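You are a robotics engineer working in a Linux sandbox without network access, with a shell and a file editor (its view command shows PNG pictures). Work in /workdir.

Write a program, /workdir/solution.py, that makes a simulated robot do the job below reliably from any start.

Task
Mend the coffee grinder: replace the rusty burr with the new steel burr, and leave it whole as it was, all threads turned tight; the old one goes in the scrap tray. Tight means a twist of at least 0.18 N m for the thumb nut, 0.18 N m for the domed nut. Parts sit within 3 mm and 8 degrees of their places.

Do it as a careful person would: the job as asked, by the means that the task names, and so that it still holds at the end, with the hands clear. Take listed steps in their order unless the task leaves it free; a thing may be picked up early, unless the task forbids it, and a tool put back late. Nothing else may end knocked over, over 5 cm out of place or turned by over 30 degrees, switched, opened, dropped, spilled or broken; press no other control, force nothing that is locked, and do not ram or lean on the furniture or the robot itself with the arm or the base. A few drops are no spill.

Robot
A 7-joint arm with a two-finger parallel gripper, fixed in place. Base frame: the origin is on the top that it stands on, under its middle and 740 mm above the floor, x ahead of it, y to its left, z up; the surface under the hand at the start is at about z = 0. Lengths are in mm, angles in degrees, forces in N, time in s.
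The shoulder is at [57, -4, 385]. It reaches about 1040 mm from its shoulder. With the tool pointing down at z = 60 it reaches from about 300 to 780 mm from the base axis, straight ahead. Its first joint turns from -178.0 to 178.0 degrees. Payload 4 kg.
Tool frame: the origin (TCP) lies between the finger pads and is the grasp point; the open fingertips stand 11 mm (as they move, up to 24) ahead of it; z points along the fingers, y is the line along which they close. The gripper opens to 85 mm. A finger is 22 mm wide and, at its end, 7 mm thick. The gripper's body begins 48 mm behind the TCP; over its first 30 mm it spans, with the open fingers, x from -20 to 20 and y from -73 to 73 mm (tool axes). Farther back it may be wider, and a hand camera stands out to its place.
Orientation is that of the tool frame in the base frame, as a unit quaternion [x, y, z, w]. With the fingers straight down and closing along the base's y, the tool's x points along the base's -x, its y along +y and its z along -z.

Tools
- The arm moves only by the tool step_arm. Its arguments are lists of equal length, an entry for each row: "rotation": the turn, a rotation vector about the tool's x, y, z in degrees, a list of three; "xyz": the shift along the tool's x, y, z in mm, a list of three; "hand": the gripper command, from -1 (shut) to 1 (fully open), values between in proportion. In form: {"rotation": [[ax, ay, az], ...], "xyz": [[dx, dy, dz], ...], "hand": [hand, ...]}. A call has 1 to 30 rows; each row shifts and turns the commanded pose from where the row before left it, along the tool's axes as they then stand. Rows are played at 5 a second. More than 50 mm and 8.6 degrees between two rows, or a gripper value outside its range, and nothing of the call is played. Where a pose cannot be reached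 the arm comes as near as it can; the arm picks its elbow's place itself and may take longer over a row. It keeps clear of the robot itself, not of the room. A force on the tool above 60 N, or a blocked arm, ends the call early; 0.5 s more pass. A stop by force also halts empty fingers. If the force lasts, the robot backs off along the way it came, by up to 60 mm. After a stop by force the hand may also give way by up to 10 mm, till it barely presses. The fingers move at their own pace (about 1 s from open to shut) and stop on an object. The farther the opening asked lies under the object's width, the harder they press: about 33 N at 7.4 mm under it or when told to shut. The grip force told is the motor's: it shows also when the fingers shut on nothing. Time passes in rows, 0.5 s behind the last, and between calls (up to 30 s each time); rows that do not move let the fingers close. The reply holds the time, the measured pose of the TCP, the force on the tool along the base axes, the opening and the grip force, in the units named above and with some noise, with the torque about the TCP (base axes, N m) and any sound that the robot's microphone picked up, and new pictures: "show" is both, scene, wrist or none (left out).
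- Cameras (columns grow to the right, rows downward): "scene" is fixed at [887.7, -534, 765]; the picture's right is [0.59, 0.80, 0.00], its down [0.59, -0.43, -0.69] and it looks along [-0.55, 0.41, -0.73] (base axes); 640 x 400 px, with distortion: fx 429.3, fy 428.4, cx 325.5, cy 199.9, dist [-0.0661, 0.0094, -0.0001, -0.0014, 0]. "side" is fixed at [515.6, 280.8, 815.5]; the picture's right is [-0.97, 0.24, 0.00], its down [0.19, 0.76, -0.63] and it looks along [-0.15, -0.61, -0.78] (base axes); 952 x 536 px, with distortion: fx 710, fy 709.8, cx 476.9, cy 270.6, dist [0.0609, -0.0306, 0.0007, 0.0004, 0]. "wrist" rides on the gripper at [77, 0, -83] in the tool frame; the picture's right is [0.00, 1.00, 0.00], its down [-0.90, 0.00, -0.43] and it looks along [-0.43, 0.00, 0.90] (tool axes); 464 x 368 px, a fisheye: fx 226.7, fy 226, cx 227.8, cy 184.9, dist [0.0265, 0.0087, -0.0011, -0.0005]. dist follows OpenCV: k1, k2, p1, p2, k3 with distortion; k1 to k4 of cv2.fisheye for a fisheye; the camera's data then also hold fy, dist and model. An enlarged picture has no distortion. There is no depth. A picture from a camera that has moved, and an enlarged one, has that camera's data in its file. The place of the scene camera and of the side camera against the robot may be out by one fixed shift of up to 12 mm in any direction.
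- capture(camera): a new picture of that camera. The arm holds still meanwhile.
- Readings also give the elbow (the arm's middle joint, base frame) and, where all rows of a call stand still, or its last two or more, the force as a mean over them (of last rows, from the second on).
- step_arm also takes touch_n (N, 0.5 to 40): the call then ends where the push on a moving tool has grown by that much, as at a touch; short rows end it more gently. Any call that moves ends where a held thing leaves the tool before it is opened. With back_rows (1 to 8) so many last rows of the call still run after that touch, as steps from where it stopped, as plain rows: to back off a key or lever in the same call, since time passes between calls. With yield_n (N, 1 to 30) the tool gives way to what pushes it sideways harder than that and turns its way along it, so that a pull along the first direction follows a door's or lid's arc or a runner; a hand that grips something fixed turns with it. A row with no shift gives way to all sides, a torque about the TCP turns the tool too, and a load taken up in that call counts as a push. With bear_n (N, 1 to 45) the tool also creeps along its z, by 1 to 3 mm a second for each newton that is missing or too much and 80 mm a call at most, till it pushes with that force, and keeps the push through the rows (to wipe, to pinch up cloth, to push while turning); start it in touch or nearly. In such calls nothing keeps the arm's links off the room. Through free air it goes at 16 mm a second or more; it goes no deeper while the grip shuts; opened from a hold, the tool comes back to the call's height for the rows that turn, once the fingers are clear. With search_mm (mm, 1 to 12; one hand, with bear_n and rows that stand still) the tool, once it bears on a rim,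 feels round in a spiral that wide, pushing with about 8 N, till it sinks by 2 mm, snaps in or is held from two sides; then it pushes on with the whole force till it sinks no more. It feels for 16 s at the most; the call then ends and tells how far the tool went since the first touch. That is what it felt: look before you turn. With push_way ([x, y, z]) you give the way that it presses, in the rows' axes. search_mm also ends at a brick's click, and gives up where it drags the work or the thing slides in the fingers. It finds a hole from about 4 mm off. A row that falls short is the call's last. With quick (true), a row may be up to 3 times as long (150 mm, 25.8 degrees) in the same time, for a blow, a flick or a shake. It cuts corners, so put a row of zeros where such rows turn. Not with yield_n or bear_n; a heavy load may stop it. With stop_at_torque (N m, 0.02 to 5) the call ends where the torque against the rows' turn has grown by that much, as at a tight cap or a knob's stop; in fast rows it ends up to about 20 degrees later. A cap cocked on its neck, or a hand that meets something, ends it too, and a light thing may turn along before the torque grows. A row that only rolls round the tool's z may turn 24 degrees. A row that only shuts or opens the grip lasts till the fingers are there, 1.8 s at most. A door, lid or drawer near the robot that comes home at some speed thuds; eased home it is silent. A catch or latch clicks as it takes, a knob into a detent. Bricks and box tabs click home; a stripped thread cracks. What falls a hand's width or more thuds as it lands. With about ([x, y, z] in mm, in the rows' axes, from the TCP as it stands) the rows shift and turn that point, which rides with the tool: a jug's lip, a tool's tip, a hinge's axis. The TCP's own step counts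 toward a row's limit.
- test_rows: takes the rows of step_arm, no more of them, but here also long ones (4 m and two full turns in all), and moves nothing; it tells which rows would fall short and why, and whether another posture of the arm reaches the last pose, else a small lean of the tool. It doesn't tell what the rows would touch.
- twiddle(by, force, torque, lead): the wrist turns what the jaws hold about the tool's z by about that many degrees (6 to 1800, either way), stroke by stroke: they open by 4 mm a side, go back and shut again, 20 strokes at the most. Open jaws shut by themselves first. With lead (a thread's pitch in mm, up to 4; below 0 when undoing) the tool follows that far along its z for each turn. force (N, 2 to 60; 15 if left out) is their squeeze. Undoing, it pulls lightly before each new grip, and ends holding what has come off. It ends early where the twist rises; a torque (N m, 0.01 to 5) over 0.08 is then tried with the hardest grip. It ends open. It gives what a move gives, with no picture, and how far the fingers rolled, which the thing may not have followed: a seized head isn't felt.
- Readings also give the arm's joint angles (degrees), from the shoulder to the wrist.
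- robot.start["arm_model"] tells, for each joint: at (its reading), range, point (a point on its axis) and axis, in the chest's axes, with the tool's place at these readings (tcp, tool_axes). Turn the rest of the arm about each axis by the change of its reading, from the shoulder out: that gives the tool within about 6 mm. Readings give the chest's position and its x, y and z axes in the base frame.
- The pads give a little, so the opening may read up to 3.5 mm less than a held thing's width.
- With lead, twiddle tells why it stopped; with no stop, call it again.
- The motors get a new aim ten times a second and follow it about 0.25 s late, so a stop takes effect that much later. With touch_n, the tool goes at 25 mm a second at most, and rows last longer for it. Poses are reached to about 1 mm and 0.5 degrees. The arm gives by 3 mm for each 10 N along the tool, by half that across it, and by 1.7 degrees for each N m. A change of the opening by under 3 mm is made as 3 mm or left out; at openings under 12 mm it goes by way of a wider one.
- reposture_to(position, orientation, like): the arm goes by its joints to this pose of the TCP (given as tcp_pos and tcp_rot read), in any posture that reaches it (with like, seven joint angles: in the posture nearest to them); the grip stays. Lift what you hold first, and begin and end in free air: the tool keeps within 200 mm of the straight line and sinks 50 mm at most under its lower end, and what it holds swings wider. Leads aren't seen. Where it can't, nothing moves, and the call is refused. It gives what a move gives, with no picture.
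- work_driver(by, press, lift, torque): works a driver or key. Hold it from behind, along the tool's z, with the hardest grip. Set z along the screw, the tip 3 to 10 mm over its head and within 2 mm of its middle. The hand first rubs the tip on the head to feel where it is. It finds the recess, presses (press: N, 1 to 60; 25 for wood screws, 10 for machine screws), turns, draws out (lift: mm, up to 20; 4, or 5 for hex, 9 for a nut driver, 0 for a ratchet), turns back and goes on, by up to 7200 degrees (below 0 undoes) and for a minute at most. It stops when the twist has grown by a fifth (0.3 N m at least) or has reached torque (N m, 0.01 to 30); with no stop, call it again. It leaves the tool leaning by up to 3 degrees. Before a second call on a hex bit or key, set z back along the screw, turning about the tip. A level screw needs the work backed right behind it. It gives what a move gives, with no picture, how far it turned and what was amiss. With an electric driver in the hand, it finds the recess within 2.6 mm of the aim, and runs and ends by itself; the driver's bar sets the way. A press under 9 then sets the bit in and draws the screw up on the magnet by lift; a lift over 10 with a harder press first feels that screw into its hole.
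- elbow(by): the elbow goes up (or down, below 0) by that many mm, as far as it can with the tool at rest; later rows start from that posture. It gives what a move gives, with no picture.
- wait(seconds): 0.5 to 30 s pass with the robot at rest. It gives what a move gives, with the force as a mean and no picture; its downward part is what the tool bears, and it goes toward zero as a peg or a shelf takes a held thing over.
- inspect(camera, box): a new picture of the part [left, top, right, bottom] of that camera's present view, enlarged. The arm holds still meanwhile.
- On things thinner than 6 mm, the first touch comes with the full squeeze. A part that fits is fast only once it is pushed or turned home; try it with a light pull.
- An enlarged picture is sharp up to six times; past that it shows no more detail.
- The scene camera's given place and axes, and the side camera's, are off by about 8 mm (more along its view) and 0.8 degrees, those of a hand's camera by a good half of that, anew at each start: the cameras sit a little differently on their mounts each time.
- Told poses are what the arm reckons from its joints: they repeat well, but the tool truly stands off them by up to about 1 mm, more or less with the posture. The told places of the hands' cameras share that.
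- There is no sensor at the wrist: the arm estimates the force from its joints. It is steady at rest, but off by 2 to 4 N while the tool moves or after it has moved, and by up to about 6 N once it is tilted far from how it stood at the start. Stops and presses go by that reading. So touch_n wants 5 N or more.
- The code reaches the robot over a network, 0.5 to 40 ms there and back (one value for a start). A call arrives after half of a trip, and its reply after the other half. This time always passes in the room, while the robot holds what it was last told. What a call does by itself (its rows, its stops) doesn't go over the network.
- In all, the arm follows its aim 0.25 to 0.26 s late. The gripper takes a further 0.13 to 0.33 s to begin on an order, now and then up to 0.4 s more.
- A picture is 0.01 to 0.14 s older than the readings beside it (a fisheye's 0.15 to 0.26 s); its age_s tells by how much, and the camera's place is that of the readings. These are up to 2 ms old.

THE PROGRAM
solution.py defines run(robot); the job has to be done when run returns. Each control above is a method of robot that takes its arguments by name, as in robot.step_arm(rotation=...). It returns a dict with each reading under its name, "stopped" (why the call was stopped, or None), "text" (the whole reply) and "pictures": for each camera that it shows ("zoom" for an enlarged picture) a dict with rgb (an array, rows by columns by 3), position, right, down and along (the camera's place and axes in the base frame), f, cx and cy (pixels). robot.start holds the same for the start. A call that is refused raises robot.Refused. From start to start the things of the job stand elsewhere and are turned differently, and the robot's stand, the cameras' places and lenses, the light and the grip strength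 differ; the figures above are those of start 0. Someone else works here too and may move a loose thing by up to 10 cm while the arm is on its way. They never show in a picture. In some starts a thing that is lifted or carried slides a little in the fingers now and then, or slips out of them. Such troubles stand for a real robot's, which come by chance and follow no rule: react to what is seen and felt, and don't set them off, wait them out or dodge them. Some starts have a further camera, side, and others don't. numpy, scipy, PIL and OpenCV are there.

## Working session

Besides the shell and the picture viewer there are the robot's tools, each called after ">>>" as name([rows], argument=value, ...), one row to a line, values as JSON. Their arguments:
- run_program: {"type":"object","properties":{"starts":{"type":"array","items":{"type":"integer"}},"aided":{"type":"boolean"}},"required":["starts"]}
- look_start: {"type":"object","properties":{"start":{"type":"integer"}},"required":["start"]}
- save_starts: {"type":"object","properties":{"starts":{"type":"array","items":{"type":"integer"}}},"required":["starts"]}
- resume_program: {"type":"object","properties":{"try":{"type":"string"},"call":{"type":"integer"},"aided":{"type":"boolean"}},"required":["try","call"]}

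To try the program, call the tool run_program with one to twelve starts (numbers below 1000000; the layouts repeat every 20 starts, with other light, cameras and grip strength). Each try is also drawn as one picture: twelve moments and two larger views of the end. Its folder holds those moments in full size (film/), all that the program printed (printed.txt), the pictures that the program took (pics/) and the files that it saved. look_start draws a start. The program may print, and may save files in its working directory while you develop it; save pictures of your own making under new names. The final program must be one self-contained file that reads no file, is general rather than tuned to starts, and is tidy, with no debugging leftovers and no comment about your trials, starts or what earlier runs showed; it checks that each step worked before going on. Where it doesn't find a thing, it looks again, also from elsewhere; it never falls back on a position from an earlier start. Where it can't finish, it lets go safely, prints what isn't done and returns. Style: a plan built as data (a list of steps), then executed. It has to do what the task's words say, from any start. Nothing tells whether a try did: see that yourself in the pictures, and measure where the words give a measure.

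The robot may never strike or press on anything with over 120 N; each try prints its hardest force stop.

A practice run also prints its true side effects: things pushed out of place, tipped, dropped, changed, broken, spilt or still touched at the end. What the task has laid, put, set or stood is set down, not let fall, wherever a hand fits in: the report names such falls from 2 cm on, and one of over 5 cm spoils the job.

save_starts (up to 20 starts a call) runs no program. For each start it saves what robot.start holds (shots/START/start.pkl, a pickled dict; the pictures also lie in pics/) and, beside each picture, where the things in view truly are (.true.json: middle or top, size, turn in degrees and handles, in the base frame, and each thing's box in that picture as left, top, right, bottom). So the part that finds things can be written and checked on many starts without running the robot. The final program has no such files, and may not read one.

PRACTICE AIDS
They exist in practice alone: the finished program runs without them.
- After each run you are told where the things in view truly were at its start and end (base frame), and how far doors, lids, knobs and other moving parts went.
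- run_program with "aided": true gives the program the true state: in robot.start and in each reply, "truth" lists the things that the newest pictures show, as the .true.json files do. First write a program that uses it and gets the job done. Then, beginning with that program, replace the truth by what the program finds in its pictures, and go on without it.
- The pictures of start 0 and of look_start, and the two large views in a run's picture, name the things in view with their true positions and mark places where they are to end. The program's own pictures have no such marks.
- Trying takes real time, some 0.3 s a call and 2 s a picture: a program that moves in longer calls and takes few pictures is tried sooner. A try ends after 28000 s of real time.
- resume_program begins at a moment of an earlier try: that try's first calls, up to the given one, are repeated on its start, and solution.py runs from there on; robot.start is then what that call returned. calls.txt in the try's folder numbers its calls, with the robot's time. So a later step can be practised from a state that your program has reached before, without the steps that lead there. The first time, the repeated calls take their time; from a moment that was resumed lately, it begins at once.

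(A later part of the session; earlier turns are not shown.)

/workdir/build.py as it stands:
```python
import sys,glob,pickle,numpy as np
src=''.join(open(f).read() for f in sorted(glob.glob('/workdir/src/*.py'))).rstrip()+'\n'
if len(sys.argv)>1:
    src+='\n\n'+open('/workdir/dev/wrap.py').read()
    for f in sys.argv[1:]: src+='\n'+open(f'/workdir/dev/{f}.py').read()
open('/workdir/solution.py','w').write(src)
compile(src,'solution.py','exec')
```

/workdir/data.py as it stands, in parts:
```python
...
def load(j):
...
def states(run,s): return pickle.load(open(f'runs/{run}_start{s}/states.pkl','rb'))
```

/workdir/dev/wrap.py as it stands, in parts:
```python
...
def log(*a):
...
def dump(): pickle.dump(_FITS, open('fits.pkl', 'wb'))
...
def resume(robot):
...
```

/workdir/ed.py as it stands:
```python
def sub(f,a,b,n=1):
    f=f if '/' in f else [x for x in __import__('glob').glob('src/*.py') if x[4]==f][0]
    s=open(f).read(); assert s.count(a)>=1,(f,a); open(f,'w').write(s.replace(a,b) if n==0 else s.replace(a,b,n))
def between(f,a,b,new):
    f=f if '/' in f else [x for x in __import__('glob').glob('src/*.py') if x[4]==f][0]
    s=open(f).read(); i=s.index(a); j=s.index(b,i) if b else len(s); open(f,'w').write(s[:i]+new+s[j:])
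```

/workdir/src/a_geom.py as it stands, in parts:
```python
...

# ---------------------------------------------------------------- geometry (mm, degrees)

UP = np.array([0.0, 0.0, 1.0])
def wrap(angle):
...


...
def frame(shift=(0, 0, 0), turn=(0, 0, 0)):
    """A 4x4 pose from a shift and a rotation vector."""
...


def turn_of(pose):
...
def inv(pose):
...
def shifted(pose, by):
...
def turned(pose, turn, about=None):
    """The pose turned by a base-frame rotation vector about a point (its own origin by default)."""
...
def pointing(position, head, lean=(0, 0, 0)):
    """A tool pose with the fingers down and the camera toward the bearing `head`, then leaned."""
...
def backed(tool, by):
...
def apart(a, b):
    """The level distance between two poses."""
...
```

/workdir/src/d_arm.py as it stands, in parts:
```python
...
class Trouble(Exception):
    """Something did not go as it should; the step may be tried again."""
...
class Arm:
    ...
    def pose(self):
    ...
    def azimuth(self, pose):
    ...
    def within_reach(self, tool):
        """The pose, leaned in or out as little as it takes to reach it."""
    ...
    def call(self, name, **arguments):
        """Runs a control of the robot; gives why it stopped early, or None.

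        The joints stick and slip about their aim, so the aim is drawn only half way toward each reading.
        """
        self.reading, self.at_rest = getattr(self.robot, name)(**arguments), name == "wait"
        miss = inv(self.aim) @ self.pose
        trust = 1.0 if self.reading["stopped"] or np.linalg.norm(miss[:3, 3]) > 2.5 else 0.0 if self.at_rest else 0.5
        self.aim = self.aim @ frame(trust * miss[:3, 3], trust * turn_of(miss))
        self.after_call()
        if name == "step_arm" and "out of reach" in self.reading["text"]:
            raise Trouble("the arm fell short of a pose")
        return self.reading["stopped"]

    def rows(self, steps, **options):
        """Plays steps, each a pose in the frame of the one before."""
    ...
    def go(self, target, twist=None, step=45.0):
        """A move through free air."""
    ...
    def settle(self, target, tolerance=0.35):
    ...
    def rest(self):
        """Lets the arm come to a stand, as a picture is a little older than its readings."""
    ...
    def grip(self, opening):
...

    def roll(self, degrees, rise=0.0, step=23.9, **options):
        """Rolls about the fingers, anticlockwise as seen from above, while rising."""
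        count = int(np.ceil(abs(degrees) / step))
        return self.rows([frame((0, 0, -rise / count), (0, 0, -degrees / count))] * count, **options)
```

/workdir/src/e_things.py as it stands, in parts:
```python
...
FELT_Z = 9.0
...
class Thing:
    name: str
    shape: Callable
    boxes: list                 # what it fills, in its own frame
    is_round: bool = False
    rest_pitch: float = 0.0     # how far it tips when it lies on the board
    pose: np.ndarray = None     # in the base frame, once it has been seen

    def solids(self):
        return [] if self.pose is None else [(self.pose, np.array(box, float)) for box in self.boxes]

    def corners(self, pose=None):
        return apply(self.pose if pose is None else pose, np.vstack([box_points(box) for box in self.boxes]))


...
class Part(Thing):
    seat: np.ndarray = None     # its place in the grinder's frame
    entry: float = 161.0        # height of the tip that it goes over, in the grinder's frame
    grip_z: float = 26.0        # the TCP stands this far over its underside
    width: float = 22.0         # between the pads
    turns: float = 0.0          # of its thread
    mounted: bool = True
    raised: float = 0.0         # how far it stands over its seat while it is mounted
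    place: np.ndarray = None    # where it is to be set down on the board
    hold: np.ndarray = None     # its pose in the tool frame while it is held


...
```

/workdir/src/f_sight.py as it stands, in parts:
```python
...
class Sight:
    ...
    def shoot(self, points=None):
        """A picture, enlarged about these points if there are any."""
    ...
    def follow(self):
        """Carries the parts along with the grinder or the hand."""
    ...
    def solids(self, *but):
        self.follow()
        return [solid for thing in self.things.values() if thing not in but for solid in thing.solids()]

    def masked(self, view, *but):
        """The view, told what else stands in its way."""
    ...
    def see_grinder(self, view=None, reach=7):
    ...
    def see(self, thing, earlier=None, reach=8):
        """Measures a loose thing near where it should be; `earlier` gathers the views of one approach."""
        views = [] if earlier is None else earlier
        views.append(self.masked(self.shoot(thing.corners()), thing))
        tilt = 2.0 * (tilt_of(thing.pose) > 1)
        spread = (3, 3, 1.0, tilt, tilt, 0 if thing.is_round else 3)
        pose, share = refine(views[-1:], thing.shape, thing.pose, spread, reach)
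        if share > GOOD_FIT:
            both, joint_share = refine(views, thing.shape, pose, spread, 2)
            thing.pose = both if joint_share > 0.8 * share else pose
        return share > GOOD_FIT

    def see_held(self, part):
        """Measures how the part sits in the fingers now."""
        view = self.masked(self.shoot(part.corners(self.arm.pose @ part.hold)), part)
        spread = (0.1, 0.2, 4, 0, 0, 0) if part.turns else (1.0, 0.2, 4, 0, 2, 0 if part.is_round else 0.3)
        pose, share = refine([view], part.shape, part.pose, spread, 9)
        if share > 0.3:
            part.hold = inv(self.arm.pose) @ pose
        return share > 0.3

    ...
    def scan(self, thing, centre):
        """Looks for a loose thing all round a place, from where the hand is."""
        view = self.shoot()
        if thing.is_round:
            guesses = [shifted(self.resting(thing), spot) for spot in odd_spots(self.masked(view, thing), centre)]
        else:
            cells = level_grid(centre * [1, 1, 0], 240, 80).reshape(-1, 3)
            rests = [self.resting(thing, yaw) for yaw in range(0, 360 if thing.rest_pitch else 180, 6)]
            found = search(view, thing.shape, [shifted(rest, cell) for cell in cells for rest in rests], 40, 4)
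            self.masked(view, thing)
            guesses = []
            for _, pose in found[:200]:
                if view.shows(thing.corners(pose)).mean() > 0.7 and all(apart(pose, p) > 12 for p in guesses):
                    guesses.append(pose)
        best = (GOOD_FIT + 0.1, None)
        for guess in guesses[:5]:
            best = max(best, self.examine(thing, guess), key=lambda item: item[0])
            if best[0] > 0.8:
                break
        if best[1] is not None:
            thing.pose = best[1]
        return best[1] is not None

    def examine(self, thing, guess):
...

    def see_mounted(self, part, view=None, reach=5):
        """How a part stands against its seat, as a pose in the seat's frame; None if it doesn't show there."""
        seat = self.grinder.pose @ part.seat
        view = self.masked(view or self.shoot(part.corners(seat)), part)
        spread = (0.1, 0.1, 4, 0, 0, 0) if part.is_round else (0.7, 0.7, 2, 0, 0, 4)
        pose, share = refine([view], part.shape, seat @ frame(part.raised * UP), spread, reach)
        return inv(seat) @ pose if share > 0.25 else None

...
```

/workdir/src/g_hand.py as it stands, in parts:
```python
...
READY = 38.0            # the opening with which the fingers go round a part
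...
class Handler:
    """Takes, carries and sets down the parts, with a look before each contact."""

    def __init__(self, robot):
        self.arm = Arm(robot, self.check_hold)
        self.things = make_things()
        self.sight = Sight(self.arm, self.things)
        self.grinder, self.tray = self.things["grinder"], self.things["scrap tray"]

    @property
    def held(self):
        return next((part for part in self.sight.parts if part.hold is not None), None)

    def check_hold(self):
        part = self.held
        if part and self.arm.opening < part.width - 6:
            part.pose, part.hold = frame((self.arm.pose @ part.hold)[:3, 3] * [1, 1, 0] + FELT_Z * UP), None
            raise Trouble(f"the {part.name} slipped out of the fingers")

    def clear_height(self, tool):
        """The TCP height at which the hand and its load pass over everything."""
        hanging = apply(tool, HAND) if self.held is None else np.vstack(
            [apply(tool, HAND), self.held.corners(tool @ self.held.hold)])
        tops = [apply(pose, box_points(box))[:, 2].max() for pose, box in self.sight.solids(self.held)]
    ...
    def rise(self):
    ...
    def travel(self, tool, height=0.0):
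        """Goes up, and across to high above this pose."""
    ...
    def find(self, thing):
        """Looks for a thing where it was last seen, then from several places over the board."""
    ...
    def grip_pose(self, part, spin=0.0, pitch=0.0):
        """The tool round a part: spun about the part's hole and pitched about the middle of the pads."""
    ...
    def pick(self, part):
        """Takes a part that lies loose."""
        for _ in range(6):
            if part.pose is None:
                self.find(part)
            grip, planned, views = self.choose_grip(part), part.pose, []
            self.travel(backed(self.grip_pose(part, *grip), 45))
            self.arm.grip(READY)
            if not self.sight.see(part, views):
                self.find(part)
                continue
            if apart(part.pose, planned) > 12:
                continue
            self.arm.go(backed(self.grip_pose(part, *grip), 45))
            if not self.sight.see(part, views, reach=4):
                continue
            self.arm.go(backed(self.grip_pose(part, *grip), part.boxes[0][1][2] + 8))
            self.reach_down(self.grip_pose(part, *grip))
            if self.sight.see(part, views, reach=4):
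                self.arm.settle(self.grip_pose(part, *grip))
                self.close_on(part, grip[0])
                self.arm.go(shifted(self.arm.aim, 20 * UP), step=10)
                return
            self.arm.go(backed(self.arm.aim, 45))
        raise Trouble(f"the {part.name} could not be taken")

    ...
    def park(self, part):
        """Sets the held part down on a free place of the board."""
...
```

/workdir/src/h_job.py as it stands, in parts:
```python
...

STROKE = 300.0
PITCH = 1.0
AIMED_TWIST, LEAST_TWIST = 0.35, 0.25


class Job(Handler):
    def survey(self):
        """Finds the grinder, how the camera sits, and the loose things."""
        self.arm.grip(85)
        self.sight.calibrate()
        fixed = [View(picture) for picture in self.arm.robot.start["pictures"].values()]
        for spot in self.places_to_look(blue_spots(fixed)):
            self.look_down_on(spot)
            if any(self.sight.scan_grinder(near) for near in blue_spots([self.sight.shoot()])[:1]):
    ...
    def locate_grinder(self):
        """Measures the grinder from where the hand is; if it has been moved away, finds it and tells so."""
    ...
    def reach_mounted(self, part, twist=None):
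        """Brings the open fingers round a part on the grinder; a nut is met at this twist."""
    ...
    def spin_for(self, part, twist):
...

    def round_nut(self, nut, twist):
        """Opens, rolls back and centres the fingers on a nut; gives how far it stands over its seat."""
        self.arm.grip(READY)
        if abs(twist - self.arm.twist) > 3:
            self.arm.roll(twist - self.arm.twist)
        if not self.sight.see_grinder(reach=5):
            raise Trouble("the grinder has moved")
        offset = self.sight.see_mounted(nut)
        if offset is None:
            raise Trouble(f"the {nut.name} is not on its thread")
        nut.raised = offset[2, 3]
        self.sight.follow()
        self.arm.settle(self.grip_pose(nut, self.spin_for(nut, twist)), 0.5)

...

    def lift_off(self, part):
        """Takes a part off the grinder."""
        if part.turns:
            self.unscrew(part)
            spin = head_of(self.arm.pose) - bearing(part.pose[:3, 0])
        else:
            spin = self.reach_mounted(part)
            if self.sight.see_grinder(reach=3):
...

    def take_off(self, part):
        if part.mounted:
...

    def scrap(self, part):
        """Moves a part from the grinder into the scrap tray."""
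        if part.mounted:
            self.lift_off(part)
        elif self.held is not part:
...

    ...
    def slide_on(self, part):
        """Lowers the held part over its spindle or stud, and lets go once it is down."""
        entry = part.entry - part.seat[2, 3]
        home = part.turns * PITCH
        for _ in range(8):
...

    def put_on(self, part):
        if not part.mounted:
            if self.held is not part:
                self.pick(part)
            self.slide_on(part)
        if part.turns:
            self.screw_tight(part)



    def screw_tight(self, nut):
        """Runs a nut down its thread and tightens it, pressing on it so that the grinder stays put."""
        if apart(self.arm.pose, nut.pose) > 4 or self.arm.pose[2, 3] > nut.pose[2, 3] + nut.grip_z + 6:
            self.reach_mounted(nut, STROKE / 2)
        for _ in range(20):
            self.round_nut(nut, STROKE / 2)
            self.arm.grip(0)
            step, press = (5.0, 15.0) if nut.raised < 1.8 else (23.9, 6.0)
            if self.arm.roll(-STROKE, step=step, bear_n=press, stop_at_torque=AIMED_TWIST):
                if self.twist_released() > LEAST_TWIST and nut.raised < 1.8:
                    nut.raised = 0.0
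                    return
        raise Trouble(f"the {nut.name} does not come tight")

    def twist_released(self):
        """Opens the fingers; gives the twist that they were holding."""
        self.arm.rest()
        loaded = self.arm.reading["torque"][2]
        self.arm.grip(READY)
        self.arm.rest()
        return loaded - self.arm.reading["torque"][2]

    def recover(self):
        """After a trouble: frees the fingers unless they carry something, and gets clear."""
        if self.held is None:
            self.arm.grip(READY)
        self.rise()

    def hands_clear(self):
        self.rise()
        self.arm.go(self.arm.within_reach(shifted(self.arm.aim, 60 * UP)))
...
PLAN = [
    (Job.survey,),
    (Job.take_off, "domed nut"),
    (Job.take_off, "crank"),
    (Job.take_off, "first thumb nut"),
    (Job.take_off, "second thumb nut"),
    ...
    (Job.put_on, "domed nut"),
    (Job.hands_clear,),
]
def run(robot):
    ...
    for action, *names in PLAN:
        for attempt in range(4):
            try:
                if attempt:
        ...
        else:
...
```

```bash
cd /workdir && cat > /tmp/p1.py <<'EOF'
from ed import *
sub('d','''    @property
    def twist(self):''','''    @property
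    def torque(self):
        """The twist that resists a clockwise turn, as seen from above."""
        return self.reading["torque"][2]

    @property
    def twist(self):''')
sub('d','''        self.reading, self.at_rest = getattr(self.robot, name)(**arguments), name == "wait"
''','''        try:
            self.reading, self.at_rest = getattr(self.robot, name)(**arguments), name == "wait"
        except self.robot.Refused as refusal:
            raise Trouble(f"the robot refused a move: {refusal}")
''')
sub('d','''    def roll(self, degrees, rise=0.0, step=23.9, **options):
        """Rolls about the fingers, anticlockwise as seen from above, while rising."""
        count = int(np.ceil(abs(degrees) / step))
        return self.rows([frame((0, 0, -rise / count), (0, 0, -degrees / count))] * count, **options)
''','''    def push(self, by):
        """Shifts the aim along the fingers; against something firm, each mm presses with about 3 N."""
        self.rows([frame((0, 0, by))])

    def roll(self, degrees, lead=0.0):
        """Rolls about the fingers, anticlockwise as seen from above, rising by `lead` for each turn."""
        count = int(np.ceil(abs(degrees) / 23.9))
        self.rows([frame((0, 0, -lead * degrees / 360 / count), (0, 0, -degrees / count)) for _ in range(count)])
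''')
sub('e','''    raised: float = 0.0 ''','''    lost: bool = False          # it has slipped, and has not been seen since
    raised: float = 0.0 ''')
sub('g','''            part.pose, part.hold = frame((self.arm.pose @ part.hold)[:3, 3] * [1, 1, 0] + FELT_Z * UP), None
''','''            part.pose = shifted(part.pose, (self.arm.pose @ part.hold - part.pose)[:3, 3] / 2)
            part.hold, part.lost = None, True
''')
sub('f','''        return [solid for thing in self.things.values() if thing not in but for solid in thing.solids()]''',
'''        return [solid for thing in self.things.values() if thing not in but for solid in thing.solids()]''')
sub('e','''        return [] if self.pose is None else [''','''        return [] if self.pose is None or self.lost else [''')
sub('e','''    lost: bool = False          # it has slipped, and has not been seen since
''','')
sub('e','''    pose: np.ndarray = None     # in the base frame, once it has been seen
''','''    pose: np.ndarray = None     # in the base frame, once it has been seen
    lost: bool = False          # it has fallen, and has not been seen since
''')
sub('f','''        if best[1] is not None:
            thing.pose = best[1]
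        return best[1] is not None
''','''        if best[1] is None:
            return False
        reversed_ = thing.pose is not None and not thing.rest_pitch and best[1][:3, 0] @ thing.pose[:3, 0] < 0
        thing.pose, thing.lost = best[1] @ frame(turn=180 * UP * reversed_), False
        return True
''')
sub('g','''            if part.pose is None:
                self.find(part)
''','''            if part.lost:
                self.find(part)
''')
between('h','STROKE = 300.0','class Job','''STROKE = 300.0
PITCH = 1.0
PRESS = 2.5             # mm of push on a nut, which keeps the loose grinder from turning along
FIRM_TWIST = 0.25       # N m: the 0.18 that is asked, and the noise of the reading


''')
between('h','    def round_nut','    def lift_off','''    def round_nut(self, nut, twist, higher=0.0):
        """Rolls the open fingers back, measures how far a nut stands over its seat and centres them on it."""
        if abs(twist - self.arm.twist) > 3:
            self.arm.roll(twist - self.arm.twist)
        if not self.sight.see_grinder(reach=5):
            raise Trouble("the grinder has moved")
        offset = self.sight.see_mounted(nut)
        if offset is None:
            raise Trouble(f"the {nut.name} is not on its thread")
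        nut.raised = offset[2, 3]
        self.sight.follow()
        self.arm.settle(backed(self.grip_pose(nut, self.spin_for(nut, twist)), higher), 0.5)

    def grip_and_press(self):
        self.arm.grip(0)
        self.arm.push(PRESS)

    def release_press(self):
        """Opens the fingers and takes the push back; gives the twist that they were holding."""
        self.arm.rest()
        loaded = self.arm.torque
        self.arm.grip(READY)
        self.arm.rest()
        held = loaded - self.arm.torque
        self.arm.push(-PRESS)
        return held

    def unscrew(self, nut):
        """Turns a nut until it is past its thread, and ends with the open fingers round it."""
        self.reach_mounted(nut, -STROKE / 2)
        self.round_nut(nut, -STROKE / 2, 2.0)
        self.grip_and_press()
        self.arm.roll(45, PITCH)
        self.release_press()
        undone = max(nut.raised - 1.0, 0.0)
        for _ in range(16):
            self.round_nut(nut, -STROKE / 2)
            if undone > nut.thread + 0.2 and nut.raised > nut.thread - 2:
                return
            self.arm.grip(0)
            self.arm.roll(STROKE, PITCH)
            self.arm.grip(READY)
            undone += PITCH * STROKE / 360
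        raise Trouble(f"the {nut.name} does not come loose")

''')
sub('h','part.turns * PITCH','part.thread',0)
sub('h','part.turns','part.thread',0)
sub('f','part.turns','part.thread',0)
sub('e','turns: float = 0.0          # of its thread','thread: float = 0.0         # how far it is screwed down')
sub('e','turns=','thread=',0)
between('h','    def take_off','    def scrap','''    def recover_fallen(self, part):
        """Finds a part that has slipped: back over its spindle or stud, or somewhere else."""
        if not part.lost:
            return
        self.travel(self.view_of_seat(part))
        self.locate_grinder()
        part.raised = part.thread
        offset = self.sight.see_mounted(part, least=0.55)
        if offset is None:
            self.find(part)
        else:
            part.mounted, part.lost, part.raised = True, False, offset[2, 3]

    def view_of_seat(self, part):
        seat = self.grinder.pose @ part.seat
        return pointing(seat[:3, 3], self.arm.azimuth(seat))

    def take_off(self, part):
        """Moves a part from the grinder to the board."""
        self.recover_fallen(part)
        if part.mounted:
            self.lift_off(part)
        if self.held is part:
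            self.park(part)

''')
sub('h','''        """Moves a part from the grinder into the scrap tray."""
''','''        """Moves a part from the grinder into the scrap tray."""
        self.recover_fallen(part)
''')
sub('f','def see_mounted(self, part, view=None, reach=5):','def see_mounted(self, part, least=0.25):')
sub('f','''        view = self.masked(view or self.shoot(part.corners(seat)), part)''','''        view = self.masked(self.shoot(part.corners(seat @ frame(part.raised * UP))), part)''')
sub('f','''spread, reach)
        return inv(seat) @ pose if share > 0.25 else None''','''spread, 5)
        return inv(seat) @ pose if share > least else None''')
between('h','    def put_on','# ------','''    def put_on(self, part):
        """Puts a part on the grinder, tightens it if it is a nut, and checks that it sits right."""
        self.recover_fallen(part)
        if not part.mounted:
            if self.held is not part:
                self.pick(part)
            self.slide_on(part)
        if part.thread:
            self.screw_tight(part)
        self.rise()
        if not self.sits_right(part):
            self.lift_off(part)
            raise Trouble(f"the {part.name} did not sit right")

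    def sits_right(self, part):
        part.raised = 0.0
        for _ in range(3):
            offset = self.sight.see_mounted(part) if self.locate_grinder() else None
            if offset is not None and np.linalg.norm(offset[:3, 3]) < 2.2 and abs(turn_of(offset)[2]) < 6:
                return True
            self.travel(turned(self.view_of_seat(part), wrap(self.arm.twist + 100) % 120 * UP))
        return False

    def screw_tight(self, nut):
        """Runs a nut down its thread, then turns it in short steps until it has twice borne a firm twist."""
        if apart(self.arm.pose, nut.pose) > 4 or self.arm.pose[2, 3] > nut.pose[2, 3] + nut.grip_z + 6:
            self.reach_mounted(nut, STROKE / 2)
        left, proofs = np.inf, 0
        for _ in range(16):
            self.round_nut(nut, STROKE / 2, 2.0)
            left = min(nut.raised, left - 0.6)
            free_steps = int(np.clip((left - 1.1) / PITCH * 360, 0, STROKE) / 10)
            idle = [self.arm.torque]
            self.grip_and_press()
            self.arm.roll(-10 * free_steps, PITCH)
            for _ in range(int(STROKE / 10) - free_steps):
                self.arm.roll(-10, PITCH)
                if self.arm.torque - np.median(idle) < FIRM_TWIST - 0.04:
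                    idle.append(self.arm.torque)
                    continue
                proofs += self.release_press() > FIRM_TWIST
                if proofs == 2:
                    return
                self.grip_and_press()
            self.release_press()
        raise Trouble(f"the {nut.name} does not come tight")

    def check_work(self):
        """A last look at all that can be seen of the job."""
        for part in self.sight.parts:
            if part.mounted:
                self.travel(self.view_of_seat(part))
                if not self.sits_right(part):
                    raise Trouble(f"the {part.name} does not sit right")

    def recover(self):
        """After a trouble: frees the fingers unless they carry something, and gets clear."""
        if self.held is None:
            self.arm.grip(READY)
        self.rise()

    def hands_clear(self):
        self.rise()
        self.arm.go(self.arm.within_reach(shifted(self.arm.aim, 60 * UP)))


''')
sub('h','    (Job.hands_clear,),','    (Job.check_work,),\n    (Job.hands_clear,),')
sub('h','for attempt in range(4):\n            try:','for attempt in range(5):\n            try:')
EOF
python3 /tmp/p1.py 2>&1 || (cd /workdir && PYTHONPATH=/workdir python3 /tmp/p1.py); grep -n "turns\|lost" src/*.py
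```

```text
src/b_view.py:109:    `reach` how many pixels off the outlines may start. Returns x and the share of the outlines that lies on edges.
src/b_view.py:161:    `spread` holds the expected shifts and turns in the pose's own axes, `reach` how many mm it may be off.
src/e_things.py:14:    lost: bool = False          # it has fallen, and has not been seen since
src/e_things.py:17:        return [] if self.pose is None or self.lost else [(self.pose, np.array(box, float)) for box in self.boxes]
src/f_sight.py:160:        thing.pose, thing.lost = best[1] @ frame(turn=180 * UP * reversed_), False
src/f_sight.py:181:        """Looks for the grinder round a place; of its two like-looking turns it keeps the one nearer the last."""
src/f_sight.py:183:        turns = [frame(centre, yaw * UP) for yaw in range(0, 180, 5)]
src/f_sight.py:184:        for _, pose in search(view, grinder_shape, turns, 120, 4)[:3]:
src/g_hand.py:25:            part.hold, part.lost = None, True
src/g_hand.py:118:            if part.lost:
src/h_job.py:139:        if not part.lost:
src/h_job.py:148:            part.mounted, part.lost, part.raised = True, False, offset[2, 3]
src/h_job.py:259:        """Runs a nut down its thread, then turns it in short steps until it has twice borne a firm twist."""
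```

```bash
cd /workdir && cat > /tmp/p2.py <<'EOF'
from ed import *
sub('g','''            part.pose = shifted(part.pose, (self.arm.pose @ part.hold - part.pose)[:3, 3] / 2)
''','''            now = self.arm.pose @ part.hold
            part.pose = shifted(now, (part.pose - now)[:3, 3] / 2)
''')
sub('h','''    def view_of_seat(self, part):
        seat = self.grinder.pose @ part.seat
        return pointing(seat[:3, 3], self.arm.azimuth(seat))
''','''    def view_of_seat(self, part, twist=0.0):
        seat = self.grinder.pose @ part.seat
        return pointing(seat[:3, 3], self.arm.azimuth(seat) + twist)
''')
sub('h','''        self.rise()
        if not self.sits_right(part):
            self.lift_off''','''        if not self.sits_right(part):
            self.lift_off''')
between('h','    def sits_right','    def screw_tight','''    def sits_right(self, part):
        """Whether a part shows on its seat, from any of three sides."""
        part.raised = 0.0
        for twist in (0, 80, -80):
            self.travel(self.view_of_seat(part, twist))
            offset = self.sight.see_mounted(part) if self.locate_grinder() else None
            if offset is not None and np.linalg.norm(offset[:3, 3]) < 2.2 and abs(turn_of(offset)[2]) < 6:
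                return True
        return False

''')
sub('h','''            if part.mounted:
                self.travel(self.view_of_seat(part))
                if not self.sits_right(part):
                    raise Trouble(f"the {part.name} does not sit right")
''','''            if part.mounted and not self.sits_right(part):
                raise Trouble(f"the {part.name} does not sit right")
''')
EOF
PYTHONPATH=/workdir python3 /tmp/p2.py
cat > dev/e8.py <<'EOF'
def run(robot):
    job=resume(robot); arm=job.arm; nut=job.things['first thumb nut']
    try:
        job.things['grinder'].pose=frame((478.4,-196.5,-0.1),1.6*UP)
        nut.mounted=True; nut.hold=None; nut.raised=1.2; arm.hand=-1
        arm.grip(READY); job.sight.follow()
        for action,*names in PLAN[9:]:
            for attempt in range(3):
                try:
                    if attempt: job.recover()
                    action(job,*(job.things[n] for n in names)); break
                except Trouble as t: print(t)
            else: break
    except Exception:
        log(traceback.format_exc()); print(traceback.format_exc()[-600:])
    pickle.dump(_STATES, open('states.pkl', 'wb')); dump()
EOF
python3 - <<'EOF'
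import pickle
print(list(pickle.load(open('/workdir/runs/012_start0/states.pkl','rb'))))
EOF
head -c 300 dev/_state.py; tail -1 dev/_state.py; python3 build.py _state e8
```

```text
[0, 32, 133, 164, 272, 378, 412, 438, 475, 513, 621, 877, 1122, 1360]
_STATE={'mount': [[0.9999890968026316, 0.004422737464622689, 0.0014985556966513336, 2.0402099312310273], [-0.0044120165949530585, 0.99996517869871, -0.0070834666387828635, -0.6522876381139464], [-0.0015298318282746777, 0.007076777753745969, 0.9999737890720942, -2.5881870882927456], [0.0, 0.0, 0.0, 1_CALL=613
```

>>> resume_program(try="012_start0", call=613)

```text
start 0: the program crashed; ended at 1514 s after 624 calls; force stops 0; side effects: none; picture: runs/015_start0/film.png
truly, at the start (base frame, mm): new steel burr middle [359.0, -217.0, 30.0], turned 147.0 degrees; bridge bar middle [480.0, -195.0, 119.0], turned 0.0 degrees; grinder crank middle [480.0, -232.0, 150.0], turned 0.0 degrees; thumb nut middle [418.0, -195.0, 132.0], turned 0.0 degrees; thumb nut middle [542.0, -195.0, 132.0], turned 0.0 degrees; domed nut middle [480.0, -195.0, 160.0], turned 0.0 degrees; rusty burr middle [480.0, -195.0, 90.0], turned 0.0 degrees; mend scrap top [652.0, -175.0, 13.0], turned -4.0 degrees; blue coffee grinder middle [480.0, -195.0, 85.0], turned 0.0 degrees; grey project board middle [480.0, -215.0, 5.0], turned 0.0 degrees
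truly, at the end (base frame, mm): new steel burr middle [480.0, -198.0, 90.0], turned -72.0 degrees; bridge bar middle [480.0, -198.0, 119.0], turned 1.0 degrees; grinder crank middle [479.0, -234.0, 150.0], turned 1.0 degrees; thumb nut middle [417.0, -199.0, 132.0], turned -61.0 degrees; thumb nut middle [541.0, -197.0, 132.0], turned -49.0 degrees; domed nut middle [479.0, -198.0, 160.0], turned -49.0 degrees; rusty burr middle [650.0, -174.0, 34.0], turned 7.0 degrees; mend scrap top [652.0, -176.0, 13.0], turned -4.0 degrees; blue coffee grinder middle [479.0, -198.0, 85.0], turned 1.0 degrees; grey project board middle [480.0, -216.0, 5.0], turned 0.0 degrees; scrap tray middle [652.0, -176.0, 21.0], turned -4.0 degrees
Traceback (most recent call last):
  File "solution.py", line 1497, in run
    pickle.dump(_STATES, open('states.pkl', 'wb')); dump()
                ^^^^^^^
NameError: name '_STATES' is not defined. Did you mean: '_STATE'?
```

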